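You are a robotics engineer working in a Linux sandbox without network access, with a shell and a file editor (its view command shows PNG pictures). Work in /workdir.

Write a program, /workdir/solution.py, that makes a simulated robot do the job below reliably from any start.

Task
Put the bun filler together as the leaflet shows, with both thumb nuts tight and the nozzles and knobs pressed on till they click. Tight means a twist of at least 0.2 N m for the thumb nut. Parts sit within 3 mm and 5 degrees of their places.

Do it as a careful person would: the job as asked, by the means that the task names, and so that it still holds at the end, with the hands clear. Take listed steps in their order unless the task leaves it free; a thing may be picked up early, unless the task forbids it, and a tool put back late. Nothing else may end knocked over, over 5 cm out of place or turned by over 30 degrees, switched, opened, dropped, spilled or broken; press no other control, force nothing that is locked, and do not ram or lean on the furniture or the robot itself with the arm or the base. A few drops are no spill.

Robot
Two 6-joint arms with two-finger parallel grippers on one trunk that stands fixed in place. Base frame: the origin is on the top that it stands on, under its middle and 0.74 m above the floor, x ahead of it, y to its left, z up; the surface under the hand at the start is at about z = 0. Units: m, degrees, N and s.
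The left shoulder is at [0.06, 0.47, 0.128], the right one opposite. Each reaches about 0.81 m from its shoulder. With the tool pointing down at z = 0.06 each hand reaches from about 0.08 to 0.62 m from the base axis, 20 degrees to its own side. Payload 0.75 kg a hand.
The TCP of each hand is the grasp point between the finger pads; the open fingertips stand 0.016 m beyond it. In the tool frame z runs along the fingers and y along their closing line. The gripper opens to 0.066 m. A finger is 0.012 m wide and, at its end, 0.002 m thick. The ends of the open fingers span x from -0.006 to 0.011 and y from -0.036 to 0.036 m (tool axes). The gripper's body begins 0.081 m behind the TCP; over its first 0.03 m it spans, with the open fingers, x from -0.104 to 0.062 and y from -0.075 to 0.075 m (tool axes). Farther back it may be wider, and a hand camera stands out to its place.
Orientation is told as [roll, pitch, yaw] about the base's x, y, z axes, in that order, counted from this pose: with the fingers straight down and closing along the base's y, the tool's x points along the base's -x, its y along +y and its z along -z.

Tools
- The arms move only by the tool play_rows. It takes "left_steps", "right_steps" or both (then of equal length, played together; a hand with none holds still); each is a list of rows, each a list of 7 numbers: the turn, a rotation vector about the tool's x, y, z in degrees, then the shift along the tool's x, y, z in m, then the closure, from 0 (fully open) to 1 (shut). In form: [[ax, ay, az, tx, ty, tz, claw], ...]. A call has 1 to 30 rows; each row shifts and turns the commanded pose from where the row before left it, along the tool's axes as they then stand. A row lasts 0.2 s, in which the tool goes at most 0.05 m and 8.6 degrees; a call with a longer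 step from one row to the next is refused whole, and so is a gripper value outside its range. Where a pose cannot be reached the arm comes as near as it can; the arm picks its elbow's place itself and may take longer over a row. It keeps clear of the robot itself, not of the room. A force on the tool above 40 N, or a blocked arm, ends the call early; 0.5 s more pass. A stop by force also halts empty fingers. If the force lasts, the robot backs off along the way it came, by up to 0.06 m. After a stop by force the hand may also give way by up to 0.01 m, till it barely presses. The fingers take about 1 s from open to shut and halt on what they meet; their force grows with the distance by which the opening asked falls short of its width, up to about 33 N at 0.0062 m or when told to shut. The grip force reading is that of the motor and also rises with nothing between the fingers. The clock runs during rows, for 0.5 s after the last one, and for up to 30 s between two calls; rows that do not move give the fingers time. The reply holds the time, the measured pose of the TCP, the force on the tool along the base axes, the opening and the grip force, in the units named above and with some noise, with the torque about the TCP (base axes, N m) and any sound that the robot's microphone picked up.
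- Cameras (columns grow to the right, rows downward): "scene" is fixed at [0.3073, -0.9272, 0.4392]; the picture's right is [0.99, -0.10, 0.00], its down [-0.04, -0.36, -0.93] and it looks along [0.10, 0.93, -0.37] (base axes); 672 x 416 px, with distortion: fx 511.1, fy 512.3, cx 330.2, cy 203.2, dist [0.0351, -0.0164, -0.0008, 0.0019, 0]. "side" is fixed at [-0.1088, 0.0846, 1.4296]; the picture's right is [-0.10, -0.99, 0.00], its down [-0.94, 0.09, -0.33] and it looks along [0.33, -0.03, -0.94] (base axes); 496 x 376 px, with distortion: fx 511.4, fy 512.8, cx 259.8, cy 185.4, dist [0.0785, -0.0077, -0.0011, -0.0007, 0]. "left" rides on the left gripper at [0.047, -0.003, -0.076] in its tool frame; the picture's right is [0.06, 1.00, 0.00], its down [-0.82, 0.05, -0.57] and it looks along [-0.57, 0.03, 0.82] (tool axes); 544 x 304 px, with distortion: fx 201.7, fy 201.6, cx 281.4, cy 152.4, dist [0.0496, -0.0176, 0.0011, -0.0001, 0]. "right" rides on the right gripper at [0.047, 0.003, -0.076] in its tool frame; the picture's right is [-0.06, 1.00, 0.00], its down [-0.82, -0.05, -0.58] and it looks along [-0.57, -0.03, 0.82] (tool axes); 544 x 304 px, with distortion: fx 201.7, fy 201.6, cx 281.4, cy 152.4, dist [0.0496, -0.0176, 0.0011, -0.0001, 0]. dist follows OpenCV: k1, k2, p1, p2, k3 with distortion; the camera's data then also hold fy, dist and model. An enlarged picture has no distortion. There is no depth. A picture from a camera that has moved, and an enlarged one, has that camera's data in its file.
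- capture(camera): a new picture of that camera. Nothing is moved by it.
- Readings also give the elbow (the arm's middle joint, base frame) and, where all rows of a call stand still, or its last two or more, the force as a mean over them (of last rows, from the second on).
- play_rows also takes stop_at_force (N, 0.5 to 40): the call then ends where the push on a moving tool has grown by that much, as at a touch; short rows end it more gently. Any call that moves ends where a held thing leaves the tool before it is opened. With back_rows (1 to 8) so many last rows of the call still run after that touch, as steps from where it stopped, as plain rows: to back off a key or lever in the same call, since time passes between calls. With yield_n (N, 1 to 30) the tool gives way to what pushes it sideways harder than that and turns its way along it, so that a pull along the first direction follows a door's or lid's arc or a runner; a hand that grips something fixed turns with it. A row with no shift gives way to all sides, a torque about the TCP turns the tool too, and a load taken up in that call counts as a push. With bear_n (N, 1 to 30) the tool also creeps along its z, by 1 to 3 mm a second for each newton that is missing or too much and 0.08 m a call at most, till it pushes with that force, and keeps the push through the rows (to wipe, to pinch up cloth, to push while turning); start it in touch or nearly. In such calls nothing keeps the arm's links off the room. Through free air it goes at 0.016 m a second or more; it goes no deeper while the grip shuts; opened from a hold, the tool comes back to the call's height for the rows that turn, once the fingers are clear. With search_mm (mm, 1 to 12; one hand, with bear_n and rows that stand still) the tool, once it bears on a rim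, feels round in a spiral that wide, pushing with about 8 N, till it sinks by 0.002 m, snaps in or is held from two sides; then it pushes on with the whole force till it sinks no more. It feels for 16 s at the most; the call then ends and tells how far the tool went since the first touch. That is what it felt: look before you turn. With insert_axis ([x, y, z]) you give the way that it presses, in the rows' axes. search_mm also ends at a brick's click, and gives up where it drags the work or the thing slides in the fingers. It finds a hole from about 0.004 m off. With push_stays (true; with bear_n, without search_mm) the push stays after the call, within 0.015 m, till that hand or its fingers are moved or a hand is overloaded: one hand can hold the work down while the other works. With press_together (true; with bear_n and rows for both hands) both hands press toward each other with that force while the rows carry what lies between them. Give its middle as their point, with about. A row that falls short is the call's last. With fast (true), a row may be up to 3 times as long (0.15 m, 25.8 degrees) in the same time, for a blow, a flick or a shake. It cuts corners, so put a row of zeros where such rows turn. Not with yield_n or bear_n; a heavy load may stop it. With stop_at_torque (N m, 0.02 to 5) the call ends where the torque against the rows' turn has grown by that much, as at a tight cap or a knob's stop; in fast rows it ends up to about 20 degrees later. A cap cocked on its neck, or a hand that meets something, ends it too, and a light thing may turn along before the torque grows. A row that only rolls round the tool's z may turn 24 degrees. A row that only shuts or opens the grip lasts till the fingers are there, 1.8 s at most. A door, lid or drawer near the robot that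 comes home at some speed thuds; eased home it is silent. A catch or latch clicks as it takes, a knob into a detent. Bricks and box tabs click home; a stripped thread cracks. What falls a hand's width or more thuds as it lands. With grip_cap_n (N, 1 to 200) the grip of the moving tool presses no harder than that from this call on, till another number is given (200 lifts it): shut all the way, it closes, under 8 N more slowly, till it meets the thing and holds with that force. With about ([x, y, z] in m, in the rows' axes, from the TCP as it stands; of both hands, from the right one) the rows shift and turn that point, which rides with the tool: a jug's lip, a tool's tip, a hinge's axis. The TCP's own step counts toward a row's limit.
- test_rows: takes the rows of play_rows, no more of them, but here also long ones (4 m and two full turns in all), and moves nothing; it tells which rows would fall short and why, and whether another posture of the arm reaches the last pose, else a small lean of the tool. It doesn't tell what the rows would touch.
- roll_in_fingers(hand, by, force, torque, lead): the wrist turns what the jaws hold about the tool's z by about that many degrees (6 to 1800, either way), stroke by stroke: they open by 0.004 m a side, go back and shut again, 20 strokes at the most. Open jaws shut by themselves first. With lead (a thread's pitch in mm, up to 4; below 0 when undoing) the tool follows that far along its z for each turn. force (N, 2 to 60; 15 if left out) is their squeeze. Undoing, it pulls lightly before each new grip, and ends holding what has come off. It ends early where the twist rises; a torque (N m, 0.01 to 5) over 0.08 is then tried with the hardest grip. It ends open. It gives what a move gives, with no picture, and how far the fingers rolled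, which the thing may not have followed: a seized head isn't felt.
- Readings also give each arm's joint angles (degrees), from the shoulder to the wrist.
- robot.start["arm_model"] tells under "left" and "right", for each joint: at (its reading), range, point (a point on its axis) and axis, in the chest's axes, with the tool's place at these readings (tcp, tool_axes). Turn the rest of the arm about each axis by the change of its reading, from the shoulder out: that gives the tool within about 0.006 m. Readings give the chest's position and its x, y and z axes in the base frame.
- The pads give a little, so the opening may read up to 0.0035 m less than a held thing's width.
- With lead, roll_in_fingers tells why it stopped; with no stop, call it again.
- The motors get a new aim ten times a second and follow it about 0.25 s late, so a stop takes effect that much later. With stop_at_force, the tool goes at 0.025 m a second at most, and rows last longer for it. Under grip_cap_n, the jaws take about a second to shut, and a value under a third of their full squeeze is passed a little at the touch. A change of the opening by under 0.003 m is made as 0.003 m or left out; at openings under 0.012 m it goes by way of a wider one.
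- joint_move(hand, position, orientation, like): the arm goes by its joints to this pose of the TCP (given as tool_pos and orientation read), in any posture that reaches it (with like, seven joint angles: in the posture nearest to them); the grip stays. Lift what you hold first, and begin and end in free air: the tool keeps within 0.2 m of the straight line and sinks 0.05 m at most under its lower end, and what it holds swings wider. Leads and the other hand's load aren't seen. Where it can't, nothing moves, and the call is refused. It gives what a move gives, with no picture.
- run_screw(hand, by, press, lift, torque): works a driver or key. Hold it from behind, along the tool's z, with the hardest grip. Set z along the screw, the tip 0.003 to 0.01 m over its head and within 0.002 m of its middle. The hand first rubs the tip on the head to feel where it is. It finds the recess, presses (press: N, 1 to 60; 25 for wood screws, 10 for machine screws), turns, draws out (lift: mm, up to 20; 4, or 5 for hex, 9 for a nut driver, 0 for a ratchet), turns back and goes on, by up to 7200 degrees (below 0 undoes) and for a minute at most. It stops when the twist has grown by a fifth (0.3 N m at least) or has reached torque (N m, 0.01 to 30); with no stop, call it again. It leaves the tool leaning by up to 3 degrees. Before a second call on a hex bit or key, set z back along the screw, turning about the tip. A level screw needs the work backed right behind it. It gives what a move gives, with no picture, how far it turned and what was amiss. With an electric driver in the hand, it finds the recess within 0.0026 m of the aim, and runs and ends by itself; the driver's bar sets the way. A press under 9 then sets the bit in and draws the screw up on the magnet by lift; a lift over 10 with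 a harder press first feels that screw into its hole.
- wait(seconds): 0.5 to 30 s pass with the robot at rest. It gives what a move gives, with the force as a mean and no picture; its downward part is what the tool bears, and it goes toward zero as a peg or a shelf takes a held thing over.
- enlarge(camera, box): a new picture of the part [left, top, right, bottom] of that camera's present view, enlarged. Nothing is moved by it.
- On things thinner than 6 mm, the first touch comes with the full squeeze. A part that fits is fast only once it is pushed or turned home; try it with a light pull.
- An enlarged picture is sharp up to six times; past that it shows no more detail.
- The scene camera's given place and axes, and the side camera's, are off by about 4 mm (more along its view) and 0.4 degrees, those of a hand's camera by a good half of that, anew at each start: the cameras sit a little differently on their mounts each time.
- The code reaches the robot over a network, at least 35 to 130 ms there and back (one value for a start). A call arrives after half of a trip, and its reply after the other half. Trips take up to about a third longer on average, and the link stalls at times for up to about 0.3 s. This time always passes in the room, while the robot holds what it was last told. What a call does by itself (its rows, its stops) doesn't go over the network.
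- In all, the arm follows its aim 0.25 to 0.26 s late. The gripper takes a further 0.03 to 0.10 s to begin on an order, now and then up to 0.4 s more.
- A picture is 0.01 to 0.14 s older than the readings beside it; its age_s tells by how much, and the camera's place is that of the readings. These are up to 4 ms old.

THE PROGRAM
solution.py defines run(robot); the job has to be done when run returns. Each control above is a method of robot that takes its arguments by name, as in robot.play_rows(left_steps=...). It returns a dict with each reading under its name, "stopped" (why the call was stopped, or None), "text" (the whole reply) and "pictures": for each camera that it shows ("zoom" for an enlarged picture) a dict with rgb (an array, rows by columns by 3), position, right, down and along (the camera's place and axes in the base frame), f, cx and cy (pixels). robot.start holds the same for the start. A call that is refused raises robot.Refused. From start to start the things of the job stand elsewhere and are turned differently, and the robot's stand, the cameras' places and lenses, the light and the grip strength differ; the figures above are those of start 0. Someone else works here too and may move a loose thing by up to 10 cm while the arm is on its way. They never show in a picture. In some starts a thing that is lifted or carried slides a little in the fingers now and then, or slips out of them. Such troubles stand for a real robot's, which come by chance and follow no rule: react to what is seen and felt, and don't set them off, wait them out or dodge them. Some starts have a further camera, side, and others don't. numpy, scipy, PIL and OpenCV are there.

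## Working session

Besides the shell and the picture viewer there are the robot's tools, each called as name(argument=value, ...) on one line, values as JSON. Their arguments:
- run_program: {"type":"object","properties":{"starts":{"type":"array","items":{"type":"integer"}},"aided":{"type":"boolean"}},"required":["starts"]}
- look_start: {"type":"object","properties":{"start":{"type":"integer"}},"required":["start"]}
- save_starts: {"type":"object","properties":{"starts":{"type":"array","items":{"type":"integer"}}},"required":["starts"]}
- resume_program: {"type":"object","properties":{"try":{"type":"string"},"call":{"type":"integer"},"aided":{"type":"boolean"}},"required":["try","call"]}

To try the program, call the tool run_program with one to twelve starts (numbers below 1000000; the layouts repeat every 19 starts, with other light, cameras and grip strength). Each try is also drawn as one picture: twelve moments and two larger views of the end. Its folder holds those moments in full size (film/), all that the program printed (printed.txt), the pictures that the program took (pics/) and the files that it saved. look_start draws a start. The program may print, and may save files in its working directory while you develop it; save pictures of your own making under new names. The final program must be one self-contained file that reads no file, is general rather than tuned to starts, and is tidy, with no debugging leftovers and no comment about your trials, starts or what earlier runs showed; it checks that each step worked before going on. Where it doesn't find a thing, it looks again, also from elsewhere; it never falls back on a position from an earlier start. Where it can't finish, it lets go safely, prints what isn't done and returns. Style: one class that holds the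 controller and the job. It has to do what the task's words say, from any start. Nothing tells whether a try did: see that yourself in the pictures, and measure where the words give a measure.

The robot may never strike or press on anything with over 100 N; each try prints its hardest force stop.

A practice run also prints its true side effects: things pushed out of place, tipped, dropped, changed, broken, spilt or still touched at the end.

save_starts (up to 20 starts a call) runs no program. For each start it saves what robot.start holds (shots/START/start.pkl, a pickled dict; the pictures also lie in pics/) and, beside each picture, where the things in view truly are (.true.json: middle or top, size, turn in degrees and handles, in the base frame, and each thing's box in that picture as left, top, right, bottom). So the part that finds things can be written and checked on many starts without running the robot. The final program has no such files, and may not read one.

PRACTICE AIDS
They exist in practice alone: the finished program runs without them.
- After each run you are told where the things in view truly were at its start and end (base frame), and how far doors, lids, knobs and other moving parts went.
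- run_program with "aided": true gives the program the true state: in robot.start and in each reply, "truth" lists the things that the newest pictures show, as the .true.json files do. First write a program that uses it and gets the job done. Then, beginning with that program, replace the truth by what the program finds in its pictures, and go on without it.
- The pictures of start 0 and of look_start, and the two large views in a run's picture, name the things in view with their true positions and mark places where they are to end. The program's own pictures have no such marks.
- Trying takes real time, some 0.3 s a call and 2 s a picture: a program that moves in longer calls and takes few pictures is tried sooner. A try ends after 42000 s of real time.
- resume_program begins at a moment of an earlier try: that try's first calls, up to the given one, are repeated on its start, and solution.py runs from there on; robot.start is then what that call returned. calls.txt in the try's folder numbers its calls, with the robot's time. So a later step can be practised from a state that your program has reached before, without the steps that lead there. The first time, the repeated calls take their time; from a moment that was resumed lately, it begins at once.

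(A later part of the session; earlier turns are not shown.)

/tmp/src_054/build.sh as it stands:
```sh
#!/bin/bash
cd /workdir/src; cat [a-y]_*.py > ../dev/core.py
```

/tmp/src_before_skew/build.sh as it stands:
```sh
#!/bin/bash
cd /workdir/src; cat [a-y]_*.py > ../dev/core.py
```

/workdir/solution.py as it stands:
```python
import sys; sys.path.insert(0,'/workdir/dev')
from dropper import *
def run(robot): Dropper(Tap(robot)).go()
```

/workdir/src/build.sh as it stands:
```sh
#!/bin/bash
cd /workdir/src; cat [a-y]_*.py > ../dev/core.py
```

```bash
cd /workdir && sed -n 1,240p src/h_handling.py
```

```text
    # ------------------------------------------------------------ measuring parts

    def locate(self, hand, thing, millimetres):
        """Looks at a loose thing and corrects its pose."""
        corners = moved(thing.pose, thing.kind.frame)
        view = self.look(hand, np.vstack([corners + millimetres * MM, corners - millimetres * MM]), wide=False)
        found = self.examine(view, thing.kind, thing.pose, millimetres, self.bodies([thing]))
        if found.quality < 0.3:
            self.lose(thing, thing.pose, "is not where it was")
        thing.pose = at_rest(thing.kind, found.pose)

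    def measure_hold(self, hand, view=None):
        """Corrects where the held part sits in the fingers."""
        self.check_hold(hand)
        arm, expected = self.arms[hand], self.held_pose(hand)
        kind, pads, bodies = arm.held.kind, inverse(arm.hold) @ GRIP, self.bodies()
        view = view or self.look(hand, moved(expected, kind.frame), wide=False)
        found = fit(view, kind.shapes, expected, doubt((1.2, 0.5, 1.2), (0.7, 2, 0.7), pads), bodies)
        slid = seek(view, kind.shapes, expected, doubt((3, 0.5, 4), (1, 7, 1), pads), bodies)
        found = slid if slid.quality > found.quality + 0.06 else found
        if found.quality > 0.3:
            arm.hold = inverse(self.tool(hand)) @ found.pose

    def seated(self):
        return [thing for thing in self.things if thing.state == "seated"]

    def measure_filler(self, hand, view, near):
        """The filler's pose as this view has it, measured best near that pose on the filler, if it shows."""
        arm = self.arms[hand]
        filler = BASE + [placed(thing.kind.shapes[0], thing.pose) for thing in self.seated()]
        bodies = [(thing.kind.shapes, thing.pose) for thing in self.things if thing.state == "loose"]
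        bodies += [(arm.held.kind.shapes, self.held_pose(hand))] if arm.held else []
        found = seek(view, filler, self.base, doubt(2, 0.4, near), bodies)
        if found.extent < 100:
            return self.base
        if found.quality < 0.3:
            shifted = seek(view, filler, self.base, doubt((8, 8, 2), (0.4, 0.4, 2), near), bodies)
            found = shifted if shifted.quality > found.quality + 0.08 else found
        if found.quality < 0.2:
            self.oriented = False
            raise RuntimeError("the filler's base is not where it was")
        slip = untwist(inverse(self.base @ near) @ found.pose @ near) * (0.5, 0.5, 0, 0, 0, 0.5)
        self.base = self.base @ near @ twist(slip) @ inverse(near)
        return found.pose

    def measure_seat(self, hand, step, view):
        """Where the step's seat is, from the filler as it stands and from the parts that lead there."""
        arm, seated, filler = self.arms[hand], self.seated(), self.measure_filler(hand, view, step.seat)
        held = [(arm.held.kind.shapes, self.held_pose(hand))] if arm.held else []
        seat, tops = pose(place=(filler @ step.seat)[:3, 3]) @ spin(Z, heading(filler)), []
        for mate in seated:
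            if mate.kind.name == step.mate and length((mate.pose - step.seat)[:2, 3]) < 0.03:
                bodies = [(thing.kind.shapes, filler @ thing.pose) for thing in seated if thing is not mate]
                seen = fit(view, mate.kind.shapes, filler @ mate.pose, doubt((0.7, 0.7, 0.2), 0.5), bodies + held)
                tops.append((inverse(seat) @ seen.pose @ lift(mate.kind.height))[:2, 3])
        if tops:
            turn = np.arctan((tops[1] - tops[0])[Y] / (tops[1] - tops[0])[X]) if len(tops) == 2 else 0
            seat = seat @ shift(*np.mean(tops, 0), 0) @ spin(Z, turn)
        return seat

    def line_up(self, hand, step):
        """Measures the held part and its seat in one picture; gives the seat."""
        corners = step.kind.frame * (1.2, 1.2, 1)
        mouth = moved(self.base @ step.seat @ lift(step.gate), step.kind.shapes[0].box * (1.2, 1.2, 0))
        view = self.look(hand, np.vstack([moved(self.held_pose(hand), corners), mouth]))
        self.measure_hold(hand, view)
        if not self.grip_is_sound(hand, step):
            raise RuntimeError(f"the {step.kind.name} has shifted too far in the fingers")
        return self.measure_seat(hand, step, view)

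    def placement(self, hand, thing, step):
        """Looks at a released part from aside; gives its pose against its seat."""
        kind, seat = thing.kind, self.base @ step.seat
        middle, bodies = middle_of(kind, seat), self.bodies([thing])
        reach = length(kind.shapes[0].box[0] - kind.shapes[0].box[-1]) / 2
        postures = np.vstack([self.viewpoints(hand, middle, distance + reach, (0, 15, 30), 0.025)
                              for distance in (0.13, 0.18)])

        def merit(q):
            tool = tool_at(hand, q)
            view = Record(pose=tool @ self.arms[hand].mount,
                          bodies=[([FINGER], tool @ T) for T in finger_poses(FULL_OPENING)])
            ray = view.pose[:3, 3] - middle
            return (outline(view, kind.shapes, seat, bodies)[2].sum() * length(ray[:2]) / length(ray) ** 2
                    / (2 + np.abs(q - self.joints(hand)).max()))

        if len(postures):
            self.travel(hand, tool_at(hand, max(postures[::len(postures) // 40 + 1], key=merit)))
            self.set_opening(hand, FULL_OPENING)
        view = self.look(hand, moved(seat, kind.frame * 1.3))
        thing.state, thing.pose = "loose", seat
        filler = self.measure_filler(hand, view, step.seat)
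        seat = filler @ step.seat
        bodies = [(BASE, filler)] + [(other.kind.shapes, filler @ other.pose) for other in self.seated()]
        found = fit(view, kind.shapes, seat, doubt((0.5, 0.5, 1.5), (1, 1, 0.5)), bodies)
        raised = seek(view, kind.shapes, seat @ lift(4 * MM), doubt((1, 1, 5), (3, 3, 1)), bodies)
        found = raised if raised.quality > found.quality + 0.06 else found
        if found.quality * min(colour_share(view, kind, found.pose, bodies) / 0.65, 1) < 0.3:
            self.seat_empty = True
            self.lose(thing, seat, "is not at its seat")
        error, sight = inverse(seat) @ found.pose, unit((inverse(seat) @ view.pose)[:3, 3] - (0, 0, kind.height / 2))
        depth = middle_of(kind, error)[:2] @ sight[:2] / max(sight[:2] @ sight[:2], 0.3)
        return shift(*-sight * np.clip(depth, -6 * MM, 6 * MM)) @ error

    # ------------------------------------------------------------ taking and leaving parts

    def check_hold(self, hand):
        arm = self.arms[hand]
        thing, opening = arm.held, self.opening(hand) + 1.3 * MM
        if opening < max(thing.kind.width - 4.5 * MM, 3 * MM) or "left the tool" in (self.reply["stopped"] or ""):
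            arm.held = None
            self.lose(thing, self.tool(hand), "is not between the fingers")

    def reach_for(self, hand, thing, tool, opening):
        """Brings the open fingers round a part, looking at it twice on the way; gives the tool pose."""
        grasp = inverse(thing.pose) @ tool
        top = moved(thing.pose, thing.kind.skin)[:, Z].max() - (tool @ GRIP)[Z, 3]
        self.set_opening(hand, opening)
        self.travel(hand, self.above(hand, tool, top + 0.04))
        self.locate(hand, thing, 6)
        self.settle(hand, lift(top + 0.009) @ thing.pose @ grasp, (2, 3), 3)
        self.locate(hand, thing, 1.5)
        self.settle(hand, thing.pose @ grasp, (1.8, 1.3))
        return thing.pose @ grasp

    def pick_up(self, move):
        hand, thing, kind, arm = move.hand, move.thing, move.thing.kind, self.arms[move.hand]
        self.reach_for(hand, thing, move.take, kind.width + 0.013)
        self.set_opening(hand, 0, 2)
        hold = inverse(self.tool(hand)) @ thing.pose @ lift(kind.grip)
        righting = Rotation.from_rotvec(np.cross(hold[:3, Z], unit(hold[:3, Z] * (1, 0, 1)))).as_matrix()
        arm.hold = pose(righting @ hold[:3, :3], hold[:3, 3] * (1, 0, 1)) @ lift(-kind.grip)
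        arm.held, arm.move, thing.state = thing, move, "held"
        self.check_hold(hand)
        if self.opening(hand) > kind.width + 3 * MM and not kind.snags[move.hold % len(HOLD_ANGLES)]:
            self.release(hand, thing.pose)
            self.lose(thing, thing.pose, "is not what the fingers closed on")
        self.withdraw(hand)
        self.measure_hold(hand)

    def withdraw(self, hand):
        """Lifts the tool straight up, until what it holds is free of the filler."""
        arm, rise = self.arms[hand], 0.025
        for step in STEPS if arm.held else ():
            place = (inverse(self.base @ step.seat) @ self.held_pose(hand))[:3, 3]
            if step.kind is arm.held.kind and length(place[:2]) < 0.012:
                rise = max(step.over + 0.015 - place[Z], 0.01)
        self.drive(hand, self.raised(hand, self.tool(hand), self.tool(hand)[Z, 3] + rise), 0.4)

    def holding_at(self, hand, place):
        """The tool pose that has the held part at place, turned as nearly as may be as planned."""
        arm = self.arms[hand]
        turn = heading(inverse(place) @ arm.move.put @ arm.hold)
        if not arm.held.kind.turned:
            turn = np.round(turn / np.pi) * np.pi
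        return place @ spin(Z, turn) @ inverse(arm.hold)

    def height(self, hand, place):
        return self.held_pose(hand)[Z, 3] - place[Z, 3]

    def release(self, hand, place):
        """Opens the fingers and lifts them clear of the part."""
        arm = self.arms[hand]
        thing, top = arm.held, moved(self.held_pose(hand), arm.held.kind.skin)[:, Z].max()
        thing.state, thing.pose, arm.held = "loose", place, None
        self.set_opening(hand, thing.kind.width + 0.011, 2)
        self.glide(hand, lift(top + 0.02 - (self.tool(hand) @ GRIP)[Z, 3]) @ self.tool(hand))

    @staticmethod
    def planned_hold(move):
        return inverse(move.thing.kind.holds[move.hold % len(HOLD_ANGLES)])

    def put_down(self, move, place=None):
        hand, place = move.hand, move.put @ self.planned_hold(move) if place is None else place
        self.travel(hand, lift(0.02) @ self.holding_at(hand, place))
        self.measure_hold(hand)
        self.glide(hand, lift(-2.5 * MM) @ self.holding_at(hand, place), 0.2, free=False)
        self.release(hand, at_rest(move.thing.kind, self.held_pose(hand)))

    def set_aside(self, hand):
        """Puts the held part on a free place of the table."""
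        move = self.arms[hand].move
        thing = move.thing
        for stance in sorted(thing.kind.stances, key=lambda T: -T[Z, Z]):
            options = [self.best_grasp(thing, self.site(thing.kind, place, landing=True), move.hold)
                       for place in self.free_places(thing, stance, 8)]
            cost, move.put = min(options, key=lambda option: option[0], default=(np.inf, None))
            if np.isfinite(cost):
                return self.put_down(move)
        move.put = move.take
        self.put_down(move, thing.pose)

    # ------------------------------------------------------------ fitting parts

    def bear(self, hand, target, force):
        """Pushes down from that pose with about so many newtons."""
        ramp = np.linspace(0, force, int(force / 5) + 2)[1:]
        self.follow(hand, [joints_for(hand, target)] * len(ramp), push=ramp, rest=2)

    def press(self, hand, target, force):
        """Pushes ever harder, up to that force or a click, and eases off again."""
        for push in np.linspace(6, force, int(force / 3.1)):
            if self.clicked or not self.follow(hand, [joints_for(hand, target)], push):
                break
        self.follow(hand, [joints_for(hand, target)] * 2, push=0.5)

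    def stir(self, hand, target, radius):
        """Rubs the held part round a small circle while it bears lightly on what stops it."""
        angle = np.arange(1, 13) * np.pi / 3
        radii = radius * np.minimum(np.arange(12)[::-1] / 3, 1)
        circle = shift(radii * np.cos(angle), radii * np.sin(angle), 0) @ target
        self.follow(hand, joints_for(hand, circle), push=1)

    def sink(self, hand, seat, bottom, forces):
        """Lowers the held part to a height over its seat.  False if something holds it up."""
        home, floor = self.holding_at(hand, seat), bottom + 2.5 * MM
        for _ in range(30):
            if self.clicked or self.height(hand, seat) < floor:
                return True
            goal = max(self.height(hand, seat) - 0.01, bottom - 2 * MM)
            self.glide(hand, lift(goal) @ home, 0.25, free=False)
            stuck = self.height(hand, seat)
            if stuck > max(goal + 3 * MM, floor):
                self.stir(hand, lift(max(stuck - 5 * MM, bottom - 2 * MM)) @ home, 1.5 * MM)
                for force in (*forces, None):
                    if self.clicked or self.height(hand, seat) < max(stuck - 2.5 * MM, floor):
                        break
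                    if force is None:
                        return False
                    self.bear(hand, lift(stuck - MM) @ home, force)
        return False

    def insert(self, hand, step):
        """Works the held part down onto its seat, or to the start of its thread; gives the seat."""
        kind = step.kind
        bottom = {"set": 0, "click": CATCH_HEIGHT, "screw": THREAD_LENGTH}[step.finish]
        self.travel(hand, lift(step.over + 0.022) @ self.holding_at(hand, self.base @ step.seat))
        seat = self.line_up(hand, step)
        if step.over > step.gate:
```

```bash
cd /workdir && sed -n 240,470p src/h_handling.py; cat dev/harness.py; cat sm lg
```

```text
        if step.over > step.gate:
            self.settle(hand, lift(step.over + 6 * MM) @ self.holding_at(hand, seat), (1.8, 3), 3)
        for attempt in range(12):
            dx, dy, turn = self.random.normal(size=3) * min(attempt // 2, 3) * 0.4
            aim = seat @ shift(dx * MM, dy * MM, 0) @ spin(Z, 0 if kind.turned else turn * DEG)
            if self.height(hand, seat) > step.gate:
                self.settle(hand, lift(step.gate + 4 * MM) @ self.holding_at(hand, aim), (1.2, 2.5))
            forces = (6,) if kind.top is None or bottom else (9, 15, 21)[:2 + (attempt > 0)]
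            if not self.sink(hand, aim, bottom, forces):
                stuck = self.height(hand, seat)
                clear = step.gate + 0.012 if stuck > step.gate - 5 * MM else stuck + 5 * MM
                self.glide(hand, lift(clear) @ self.holding_at(hand, seat), free=False)
                seat = self.line_up(hand, step)
                continue
            if step.finish != "screw":
                force = 28 if step.finish == "click" else 6 if kind.top is None else 16
                self.press(hand, self.holding_at(hand, aim), force)
            return seat
        raise RuntimeError(f"the {kind.name} does not go in")

    def grip_is_sound(self, hand, step):
        """Whether the held part sits in the fingers nearly as it was taken, and the arm still gets it to its seat."""
        arm, kind = self.arms[hand], step.kind
        planned, actual = self.planned_hold(arm.move) @ lift(kind.grip), arm.hold @ lift(kind.grip)
        tools = lift(np.array([0, step.over + 0.022])) @ self.holding_at(hand, self.base @ step.seat)
        return (length((planned - actual)[:3, 3]) < 0.012 and planned[:3, Z] @ actual[:3, Z] > np.cos(20 * DEG)
                and joint_room(joints_for(hand, tools)).min() > -5 * DEG)

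    def press_top(self, thing, step, force):
        """Presses on a released part with the fingertips."""
        kind, site = thing.kind, self.seat_site(step)
        move = self.easiest_move(thing, site, np.argsort(kind.holds[:, Z, Z])[:17])
        if not np.isfinite(move.cost):
            raise RuntimeError(f"the {kind.name} cannot be reached from above")
        hand, (opening, height) = move.hand, kind.top
        touch = inverse(site.place) @ lift(height + 4 * MM - kind.grip) @ move.take
        proud = thing.pose[Z, 3] - site.place[Z, 3]
        self.set_opening(hand, opening)
        self.travel(hand, self.above(hand, site.place @ touch, kind.height - height + proud + 0.025))
        seat = self.measure_seat(hand, step, self.look(hand, moved(thing.pose, kind.frame * 1.5)))
        self.settle(hand, lift(kind.height - height + proud + 7 * MM) @ seat @ touch, (1.3, 2.5), 4)
        self.glide(hand, seat @ touch, 0.25, free=False)
        self.press(hand, seat @ touch, force)
        self.glide(hand, lift(kind.height - height + 0.03) @ seat @ touch)

    def tighten(self, nut, step):
        """Runs a nut down its stud, stroke by stroke.  True once it has twice withstood a firm twist.

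        Only the short strokes near the thread's end count: in a long one a finger may meet the hopper, and the
        pads would ride off a tight nut.  They slip on it with a twist that rises and falls along its ribs, so the
        strokes end at different angles.  None ends by a torque stop, after which the wrist would swing back.
        """
        seat = self.base @ step.seat
        hand, home, swing = self.rolling_grasp(nut, seat)
        height = np.clip(nut.pose[Z, 3] - seat[Z, 3], 0, THREAD_LENGTH + MM)
        nut.pose = at_rest(nut.kind, lift(height) @ seat)
        home = self.reach_for(hand, nut, home @ shift(-1.5 * MM, 0, 0), NUT_OPENING)
        home = lift(height + seat[Z, 3] - nut.pose[Z, 3]) @ home
        left, ahead, firm = height, 0, 0
        while firm < 2 and left > -4 * MM:
            short = left < LAST_TURNS
            back = min(swing, 25 * DEG) if short else swing
            self.roll(hand, -ahead - back)
            start, ahead = home @ spin(Z, -back), back * self.random.uniform(-0.2, 0.75) if short else back
            if length(self.miss(hand, start) * (1, 1, 0.7)) > 3 * MM:
                self.settle(hand, start, (1.5, 2.5), 4)
            self.set_opening(hand, 0)
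            if abs(self.opening(hand) - nut.kind.width) > 5 * MM:
                raise RuntimeError("the fingers miss the thumb nut")
            if left > max(height - 0.3 * MM, 0.7 * THREAD_LENGTH):
                self.follow(hand, [self.joints(hand)], push=2)
            self.roll(hand, back + ahead)
            loaded = self.wrist_torque(hand)
            self.set_opening(hand, NUT_OPENING)
            left -= THREAD_PITCH * (back + ahead) / (2 * np.pi)
            if self.wrist_torque(hand) - loaded > TIGHT:
                firm, left = firm + short, min(left, LAST_TURNS)
        self.roll(hand, -ahead)
        self.glide(hand, self.above(hand, self.tool(hand), 0.035))
        return firm == 2

    # ------------------------------------------------------------ the job

    def make_room(self):
        """Moves those parts to a free place that the growing filler would hem in before their turn."""
        for thing in list(self.things):
            site, present = self.resting_site(thing, askew=True), self.things
            turn = max(number for number, step in enumerate(STEPS) if step.kind is thing.kind)
            move = self.easiest_move(thing, site)
            self.things = present + [Record(kind=step.kind, pose=step.seat, state="seated") for step in STEPS[:turn]]
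            later, self.things = self.easiest_move(thing, site), present
            if later.cost > max(move.cost + 2, 8):
                self.pick_up(move)
                self.set_aside(move.hand)

    def fetch(self, step):
        """Gets a part for the step into a hand that can take it to its seat."""
        if self.lacks(step.kind):
            self.search()
        for _ in range(4):
            loose = [thing for thing in self.things if thing.kind is step.kind and thing.state == "loose"]
            in_the_way = [thing for thing in loose if on_filler(thing.kind, thing.pose)]
            moves = [move for thing in in_the_way or loose for move in [self.plan(thing, step)] if move]
            if not loose:
                raise RuntimeError(f"no {step.kind.name} is to be seen")
            if not moves:
                self.lose(loose[0], loose[0].pose, "cannot be reached where it was seen")
            move = min(moves, key=lambda option: option.cost)
            self.pick_up(move)
            if not move.direct:
                self.put_down(move)
            elif self.grip_is_sound(move.hand, step):
                return
            else:
                self.set_aside(move.hand)
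        raise RuntimeError(f"the {step.kind.name} cannot be brought into a good grip")

    def left_at_seat(self, step):
        """A part that is on its stud or has clicked, or one that was lost over the seat and so may stand there."""
        seat = self.base @ step.seat
        for thing in self.things:
            if thing.state == "loose" and thing.kind is step.kind and (step.finish == "screw" or self.clicked):
                if length((thing.pose - seat)[:3, 3]) < THREAD_LENGTH + 3 * MM:
                    return thing
        if self.seat_empty or self.last_seen is None or length(self.last_seen - seat[:2, 3]) > 0.03:
            return None
        self.last_seen = None
        self.things.append(Record(kind=step.kind, pose=seat, state="loose"))
        return self.things[-1]

    def secure(self, thing, step, proven=False):
        """Makes sure that a released part is home: by sight, and by its click or its twist unless already proven."""
        for force in (24, 28, 31, None):
            error = self.placement(self.hand, thing, step)
            thing.pose = at_rest(thing.kind, self.base @ step.seat @ error)
            miss = middle_of(thing.kind, error) - middle_of(thing.kind, np.eye(4))
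            upright, slack = error[Z, Z] > np.cos(4.2 * DEG), 2 * MM * self.clicked
            home = upright and length(miss[:2]) < 2.5 * MM + slack and miss[Z] < 2.2 * MM + slack
            viewpoint = self.hand, self.joints(self.hand)
            if home and (proven or step.finish == "set" or step.finish == "click" and self.clicked):
                thing.state, thing.pose, thing.hand = "seated", step.seat, self.hand
                return
            if force and step.finish == "screw" and miss[Z] < THREAD_LENGTH + 3 * MM:
                proven = self.tighten(thing, step)
            elif force and thing.kind.top is not None and miss[Z] < step.gate and (upright or force < 25):
                self.press_top(thing, step, force)
            else:
                raise RuntimeError(f"the {thing.kind.name} is not home")
            self.mishaps.append(viewpoint)

    def carry_out(self, step):
        thing = self.left_at_seat(step)
        if thing is None:
            self.fetch(step)
            thing, self.clicked, self.seat_empty = self.arms[self.hand].held, False, False
            self.release(self.hand, self.insert(self.hand, step))
        self.secure(thing, step)
        self.seat_empty = True

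    def fitted(self, step):
        """The part that is seated for that step, or None."""
        return next((thing for thing in self.seated()
                     if thing.kind is step.kind and np.array_equal(thing.pose, step.seat)), None)

    def open_steps(self):
        return [step for step in STEPS if not self.fitted(step)]

    def review(self):
        """Makes sure again of the seated parts that have nothing on top of them."""
        clicked, tops = self.clicked, []
        for step in filter(self.fitted, STEPS[::-1]):
            if all(length((step.seat - top)[:2, 3]) > 0.03 for top in tops):
                self.hand, self.clicked = self.fitted(step).hand, False
                self.secure(self.fitted(step), step, proven=True)
            tops.append(step.seat)
        self.clicked, self.jolted = clicked, False

    def advance(self):
        """Carries out the first open step, once all that a setback has put in doubt is settled."""
        if not self.oriented:
            self.get_bearings()
        if self.jolted:
            self.review()
        for step in self.open_steps()[:1]:
            self.carry_out(step)

    def let_go(self):
        """Gets both hands empty and up."""
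        for hand, arm in self.arms.items():
            if not arm.held:
                self.set_opening(hand, min(self.opening(hand) + 0.008, FULL_OPENING))
            if arm.held or self.tool(hand)[Z, 3] < 0.18:
                self.withdraw(hand)
            if arm.held:
                self.set_aside(hand)

    def persist(self, action, *arguments):
        """Tries an action until it works, putting things right after each setback."""
        self.mishaps = []
        for attempt in range(ATTEMPTS):
            try:
                if attempt:
                    self.let_go()
                action(*arguments)
                return True
            except (RuntimeError, ValueError, self.robot.Refused) as setback:
                print("Setback:", setback)
                self.mishaps += [(self.hand, self.joints(self.hand))] if self.hand else []
        return False

    def work(self):
        if self.persist(self.get_bearings) and self.persist(self.search):
            self.persist(self.make_room)
            for _ in range(2 * len(STEPS)):
                if not (self.open_steps() or self.jolted) or not self.persist(self.advance):
                    break
        self.persist(self.park)
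        left = [step.kind.name for step in self.open_steps()]
        print("Not fitted: " + ", ".join(left) if left else "The bun filler is put together.")

    def park(self):
        self.let_go()
        for hand in HANDS:
            self.move_clear(hand, self.home(hand))


def run(robot):
    BunFillerAssembler(robot).work()
"""Practice harness: logging, overlays, checkpoints."""
import sys,os,pickle,time,copy,traceback
import core
from dbg import *
class Tap:
    def __init__(s,robot): s._r=robot; s.n=0; s.start=robot.start; s.Refused=robot.Refused; s.t=robot.start.get('time_s',0); s.f=open('log.txt','a',buffering=1); s.texts=open('texts.txt','a',buffering=1); s.truth=robot.start.get('truth')
    def __getattr__(s,k):
        fn=getattr(s._r,k)
        def call(**a):
            r=fn(**a); s.n+=1; s.t=r.get('time_s',s.t); s.truth=r.get('truth') or s.truth
            if k!='enlarge':
                s.texts.write(f'--- {s.n} {k} {({x:(y if not x.endswith("steps") else len(y)) for x,y in a.items()})}\n{r["text"]}\n')
                if r['stopped']: s.log('STOP',r['stopped'][:110])
                x=[l for l in r['text'].split('\n') if l and not l.startswith(('left','right','chest','time','stop'))]
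                if x: s.log('TEXT',x,[k for k in r if 'sound' in k or 'heard' in k])
            return r
        return call
    def log(s,*a): s.f.write(f'[{s.n} {s.t:.0f}s] '+' '.join(f'{x:.2f}' if isinstance(x,float) else str(x) for x in a)+'\n')
class P(pickle.Pickler):
    def persistent_id(s,o):
        if isinstance(o,Record) and getattr(o,'name',None) in KINDS and KINDS[o.name] is o: return o.name
class U(pickle.Unpickler):
    def persistent_load(s,n): return KINDS[n]
def dump(o,f): P(open(f,'wb')).dump(o)
def load(f): return U(open(f,'rb')).load()
def checkpoint(job,name):
    st={k:v for k,v in vars(job).items() if k not in(('robot',) if name=='search' else ('robot','views')) and not callable(v)}
    dump(dict(st=st,n=job.robot.n,pics=job.robot.start['pictures'],t=job.robot.t),f'ck_{name}.pkl'); job.robot.log('checkpoint',name)
def restore(cls,tap,path,back=0):
    d=load(path); job=cls.__new__(cls); vars(job).update(oriented=True,seat_empty=True,jolted=False,mishaps=[]); vars(job).update(d['st']); [vars(t).setdefault("hand",job.hand) for t in job.things]; job.robot=tap; job.reply=d['st'].get('reply',tap.start); tap.start=dict(tap.start,pictures=d['pics']); tap.n=d['n']-back; return job
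def snap(job,name,im):
    os.makedirs('dbg',exist_ok=True); cv2.imwrite(f'dbg/{job.robot.n:04d}_{name}.jpg',im,[cv2.IMWRITE_JPEG_QUALITY,88])
def slim(view):
    return Record(camera=view.camera,pose=view.pose,fingers=[T for _,T in view.bodies],pics=[t.pic for t in view.tiles])
def fat(v):
    return Record(camera=v.camera,pose=v.pose,bodies=[([FINGER],T) for T in v.fingers],tiles=[_tile_of(dict(p,rgb=cv2.imread(p['rgb'])[:,:,::-1]) if isinstance(p['rgb'],str) else p) for p in v.pics])
_tile=core.tile_of
def _tile_of(p,w=None):
    w=p['white'] if w is None else w; t=_tile(p,w); t.pic=dict(p,white=w); return t
core.tile_of=_tile_of
import functools,inspect
class Traced(BunFillerAssembler):
    """Logs what the job does."""
    snaps=True
    def log(s,*a): s.robot.log(*a)
    def trace(s):
        s.__dict__.setdefault('moves',[]); s.__dict__.setdefault('views',[]); f0=core.__dict__.setdefault('_fit0',core.fit); s0=core.__dict__.setdefault('_seek0',core.seek); depth=[0]
        def note(f,guess,tag,view,shapes,a,k):
            fr=sys._getframe(2); who=fr.f_code.co_name
            if who=='examine': who=fr.f_back.f_code.co_name
            if who not in SNAP: return
            s.log('    ',who,tag,f'q{f.quality:.2f} e{f.extent:.0f}',show(inverse(guess)@f.pose).round(1))
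            if s.snaps and f.probes: snap(s,who+'_'+tag,overlay(f))
        def fit(view,shapes,guess,*a,**k):
            f=f0(view,shapes,guess,*a,**k)
            if not depth[0]: note(f,guess,'fit',view,shapes,a,k)
            return f
        def seek(view,shapes,guess,*a,**k):
            depth[0]+=1
            try: f=s0(view,shapes,guess,*a,**k)
            finally: depth[0]-=1
            note(f,guess,'seek',view,shapes,a,k); return f
        core.fit,core.seek=fit,seek
        def pr(*a):
            s.log('PRINT',*a); print(*a)
        core.print=pr
    def drive(s,hand,path,speed=1.0,free=True,**o):
        a=s.arms[hand]; r=dict(h=hand,q0=s.joints(hand),goal=np.array(path[-1]),d0=a.direction.copy(),drift=a.drift.copy(),droop=a.droop[1],free=free,t0=s.robot.t,tip=s.tip(hand),held=a.held.kind.name if a.held else None,off=a.offset.copy())
        ok=super().drive(hand,path,speed,free,**o)
        r.update(q=s.joints(hand),d=a.direction.copy(),cmd=a.command.copy(),t=s.robot.t,ok=ok); s.moves.append(r); return ok
    def where(s,hand,seat): return (show(inverse(seat)@s.held_pose(hand))[:3].round(1) if s.arms[hand].held else None),'F',s.reply[hand+'_force']
    def settle(s,hand,target,*a,**k):
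        n=s.robot.n; ok=super().settle(hand,target,*a,**k); s.log('   settle',ok,s.robot.n-n,((s.tool(hand)-target)[:3]@np.r_[s.tip(hand),1]/MM).round(1)); return ok
    def sink(s,hand,seat,*a,**k):
        s._seat=seat; ok=super().sink(hand,seat,*a,**k); s.log('  SINK',ok,*s.where(hand,seat)); return ok
    def stir(s,hand,*a,**k):
        s.log('   stir from',*s.where(hand,s._seat)); return super().stir(hand,*a,**k)
    def bear(s,hand,target,force):
        super().bear(hand,target,force); s.log('   bear',force,((s.tool(hand)-target)[:3]@np.r_[s.tip(hand),1]/MM).round(1),*s.where(hand,s._seat),s.opening(hand)/MM)
    def press(s,hand,target,force):
        s._pt=target; s._pl=[]
        try: super().press(hand,target,force)
        finally: s._pt=None
        s.log('  PRESS',force,s.clicked,' '.join(s._pl))
    def follow(s,hand,postures,push=0,**o):
        ok=super().follow(hand,postures,push,**o)
        if getattr(s,'_pt',None) is not None: s._pl.append('%.0f:%.1f,%.1f,%.1f/%.0f'%(push,*(s.miss(hand,s._pt)/MM),s.reply[hand+'_force'][2]))
        return ok
    def insert(s,hand,step):
        if step.finish!='set': checkpoint(s,'pre%d'%[x is step for x in STEPS].index(True))
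        return super().insert(hand,step)
    def plan(s,thing,step):
        t=time.process_time(); m=super().plan(thing,step); tl=lambda T:int(round(np.arctan2(-T[2,0],-T[2,2])/DEG))
        s.log('PLAN',thing.kind.name,(thing.pose[:3,3]/MM).round(),None if m is None else f'{m.hand} {tl(m.take)}/{tl(m.put)} cost {m.cost:.1f} h{HOLD_ANGLES[m.hold%72]} to {"seat" if m.direct else ((m.put@s.planned_hold(m))[:3,3]/MM).round()}',f'{time.process_time()-t:.0f}s'); return m
    def measure_hold(s,hand,view=None):
        super().measure_hold(hand,view); a=s.arms[hand]
        s.log('   hold',(a.hold@lift(a.held.kind.grip))[:3,3].round(4)/MM,'axis',(np.arcsin(a.hold[:2,2])/DEG).round(1),'w',s.opening(hand)/MM)
    def spot(s,view):
        s.views.append(dict(view=slim(view),known=list(s.things),close=[],base=s.base,leaflet=s.leaflet)); t=time.process_time(); n=len(s.things); super().spot(view)
        s.log('SPOT',view.camera,(view.pose[:3,3]/MM).round(),f'{time.process_time()-t:.0f}s',len(s.views[-1]['close']),'looks',[x.kind.name for x in s.things[n:]])
        snap(s,'wide',view.tiles[0].pic['rgb'][:,:,::-1])
    def identify(s,camera,rivals):
        s._ex=[]; rivals=list(rivals); n=len(s.things); ex=s.examine
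        def examine(view,kind,T,*a):
            f=ex(view,kind,T,*a); s._ex.append((view,kind,T,f)); return f
        s.examine=examine
        try: super().identify(camera,rivals)
        finally: del s.examine
        ok=len(s.things)>n
        s.views[-1]['close'].append(dict(view=slim(s._ex[0][0]),rivals=rivals,ok=ok,res=[(k.name,T,f.quality,f.extent,f.pose) for v,k,T,f in s._ex]))
        v,k,T,f=max(s._ex,key=lambda e:e[3].quality); s._ex=None
        if f.probes:
            im=overlay(f); cv2.putText(im,f'{ok} {k.name} {T[2,2]:.1f} q{f.quality:.2f} s{max(g.score for g in rivals):.2f}',(5,25),0,.8,(0,255,255),2); snap(s,'id',im)
    def placement(s,hand,thing,step):
        e=super().placement(hand,thing,step); s.log('PLACED',thing.kind.name,show(e).round(1),'clicked',s.clicked,s.truth(s.base@step.seat@lift(thing.kind.height/2))); return e
    def truth(s,T):
        try:
            tr=s.robot.truth
            if not tr: return ''
            if isinstance(tr,dict): tr=tr['things']
            b=min(tr,key=lambda t:length(np.array(t['centre'])-T[:3,3]))
            return f"truth {b['name']} {((np.array(b['centre'])-T[:3,3])/MM).round()} tilt {b.get('tilt')}" if length(np.array(b['centre'])-T[:3,3])<.03 else ''
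        except Exception as e: return repr(e)+str(s.robot.truth)[:200]
    def rolling_grasp(s,*a):
        t=time.process_time(); h,T,st=r=super().rolling_grasp(*a); s._home=T
        s.log('STROKES',h+'%.0f'%(2*st/DEG),'tilt%.0f,%.0f/e%.0f'%(T[2,0]/DEG,T[2,1]/DEG,joints_for(h,T)[2]/DEG),'%.0fs'%(time.process_time()-t)); return r
    def wrist_torque(s,hand):
        t=super().wrist_torque(hand); q=s.joints(hand)[5]
        if s.opening(hand)<.031: s._w=t,q,(((s.tool(hand)-s._home)@lift(.012))[:3,3]/MM).round(1)
        else:
            s._k+=1
            if s._k%6==1 or t-s._w[0]>.1: s.log('   turn',s._k,s._w[2],'twist',float(t-s._w[0]),'windup',float((q-s._w[1])/DEG))
        return t
    def tighten(s,*a):
        s._k=0; ok=super().tighten(*a); s.log('SCREWED',ok,s._k); return ok
    def pick_up(s,m):
        s.log('PICK',m.thing.kind.name,m.hand,(m.thing.pose[:3,3]/MM).round(),'cost',float(m.cost),'slant',float(m.take[2,1]/DEG),'lean',float(np.arctan2(-m.take[2,0],-m.take[2,2])/DEG)); super().pick_up(m)
    def set_aside(s,h):
        super().set_aside(h); s.log('ASIDE',(s.arms[h].move.put[:3,3]/MM).round())
    def search(s,*a,**k):
        super().search(*a,**k); s.log('MISSING',[k.name for k in s.missing()])
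    def review(s):
        s.log('PRINT review'); super().review(); s.log('PRINT reviewed')
    def carry_out(s,step):
        i=[x is step for x in STEPS].index(True); s.log('STEP',i,step.kind.name); s._seat=s.base@step.seat; super().carry_out(step); checkpoint(s,i)
    def go(s,first=None,last=len(STEPS)):
        s.trace()
        try:
            if first is None:
                if not s.persist(s.get_bearings): return
                s.log('base',show(s.base),'leaflet',None if s.leaflet is None else show(s.leaflet)); checkpoint(s,'bearings')
            if first in (None,'search'):
                if not s.persist(s.search): return
                for t in s.things: s.log('  thing',t.kind.name,(middle_of(t.kind,t.pose)/MM).round(),t.pose[:3,2].round(2),s.truth(t.pose@lift(t.kind.height/2)))
                s.log('leaflet',show(s.leaflet)); checkpoint(s,'search'); first='room'
            if first=='room':
                s.persist(s.make_room); checkpoint(s,'room'); first=0
            nxt=lambda:[any(x is y for y in s.open_steps()) for x in STEPS]+[True]
            for _ in range(38):
                i=nxt().index(True)
                if i>=last and not s.jolted: s.log('DONE',last); break
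                if not s.persist(s.advance): s.log('FAILED',i); print('FAILED',i); break
            s.persist(s.park)
        except Exception: s.log(traceback.format_exc()); print(traceback.format_exc())
        checkpoint(s,'end')
def again(robot,run,name,first,last=len(STEPS),cls=Traced):
    import glob
    restore(cls,Tap(robot),glob.glob(f'/workdir/runs/{run}*/ck_{name}.pkl')[0]).go(first,last)
SNAP=('locate','measure_hold','measure_seat','measure_filler','placement')
#!/bin/bash
# sm RUN START : compact summary of a traced run
./lg $1 $2 | awk '
/STEP/{t=$2; sub(/\]/,"",t); printf "\n%s %s %s:", t, $4, $5}
/PLAN/{p=$0; sub(/.*\] /,"",p); sub(/ [0-9]+s$/,"",p)}
/ locate /{if(lp!=p){x=p; sub(/ cost/,"",x); sub(/ to seat/,"",x); printf " <%s>", x; lp=p}}
/SINK False/{printf " stuck%s", $7}
/ bear /{b++}
/PRESS/{printf " press(%s,%s)", $4, $5}
/settle False/{printf " ~"}
/STROKES/{printf " strokes%s%s",$4,$5}
/SCREWED/{printf " screwed(%s,%s)", $4, $5}
/STOP/{ if ($0 ~ /torque/) printf " T"; else {x=$0; sub(/.*\): /,"",x); printf " STOP[%s]", substr(x,1,40)}}
/heard/{x=$0; sub(/.*heard: /,"",x); sub(/'"'"'.*/,"",x); printf " *%s*", x}
/PLACED/{x=$0; sub(/.*PLACED [a-z ]*/,"",x); sub(/clicked (True|False)/,"",x); sub(/truth [a-z ]*/,"",x); printf " =%s", x}
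/PRINT/{x=$0; sub(/.*PRINT /,"",x); printf " !!%s", x}
/MISSING/{printf " %s %s", $2, substr($0,index($0,"MISSING"))}
/ base /{print}
/DONE|FAILED|Error/{printf "\n%s", $0}
END{print ""}'
#!/bin/bash
# lg RUN [START]
d=$(ls -d /workdir/runs/$1_start${2:-*} | head -1); cat $d/log.txt | tr -s ' ' | sed 's/\[ /[/g; s/ \]/]/g'
```

```bash
cd /workdir && bash src/build.sh && cp dev/traced_solution.py solution.py && cat solution.py && awk 'length>120' dev/core.py | wc -l && df -h /workdir | tail -1 && du -sh runs
```

```text
import sys; sys.path.insert(0,'/workdir/dev')
from harness import *
def run(robot): Traced(Tap(robot)).go()
0
/dev/vda        252G   14G   68G  17% /
13G	runs
```

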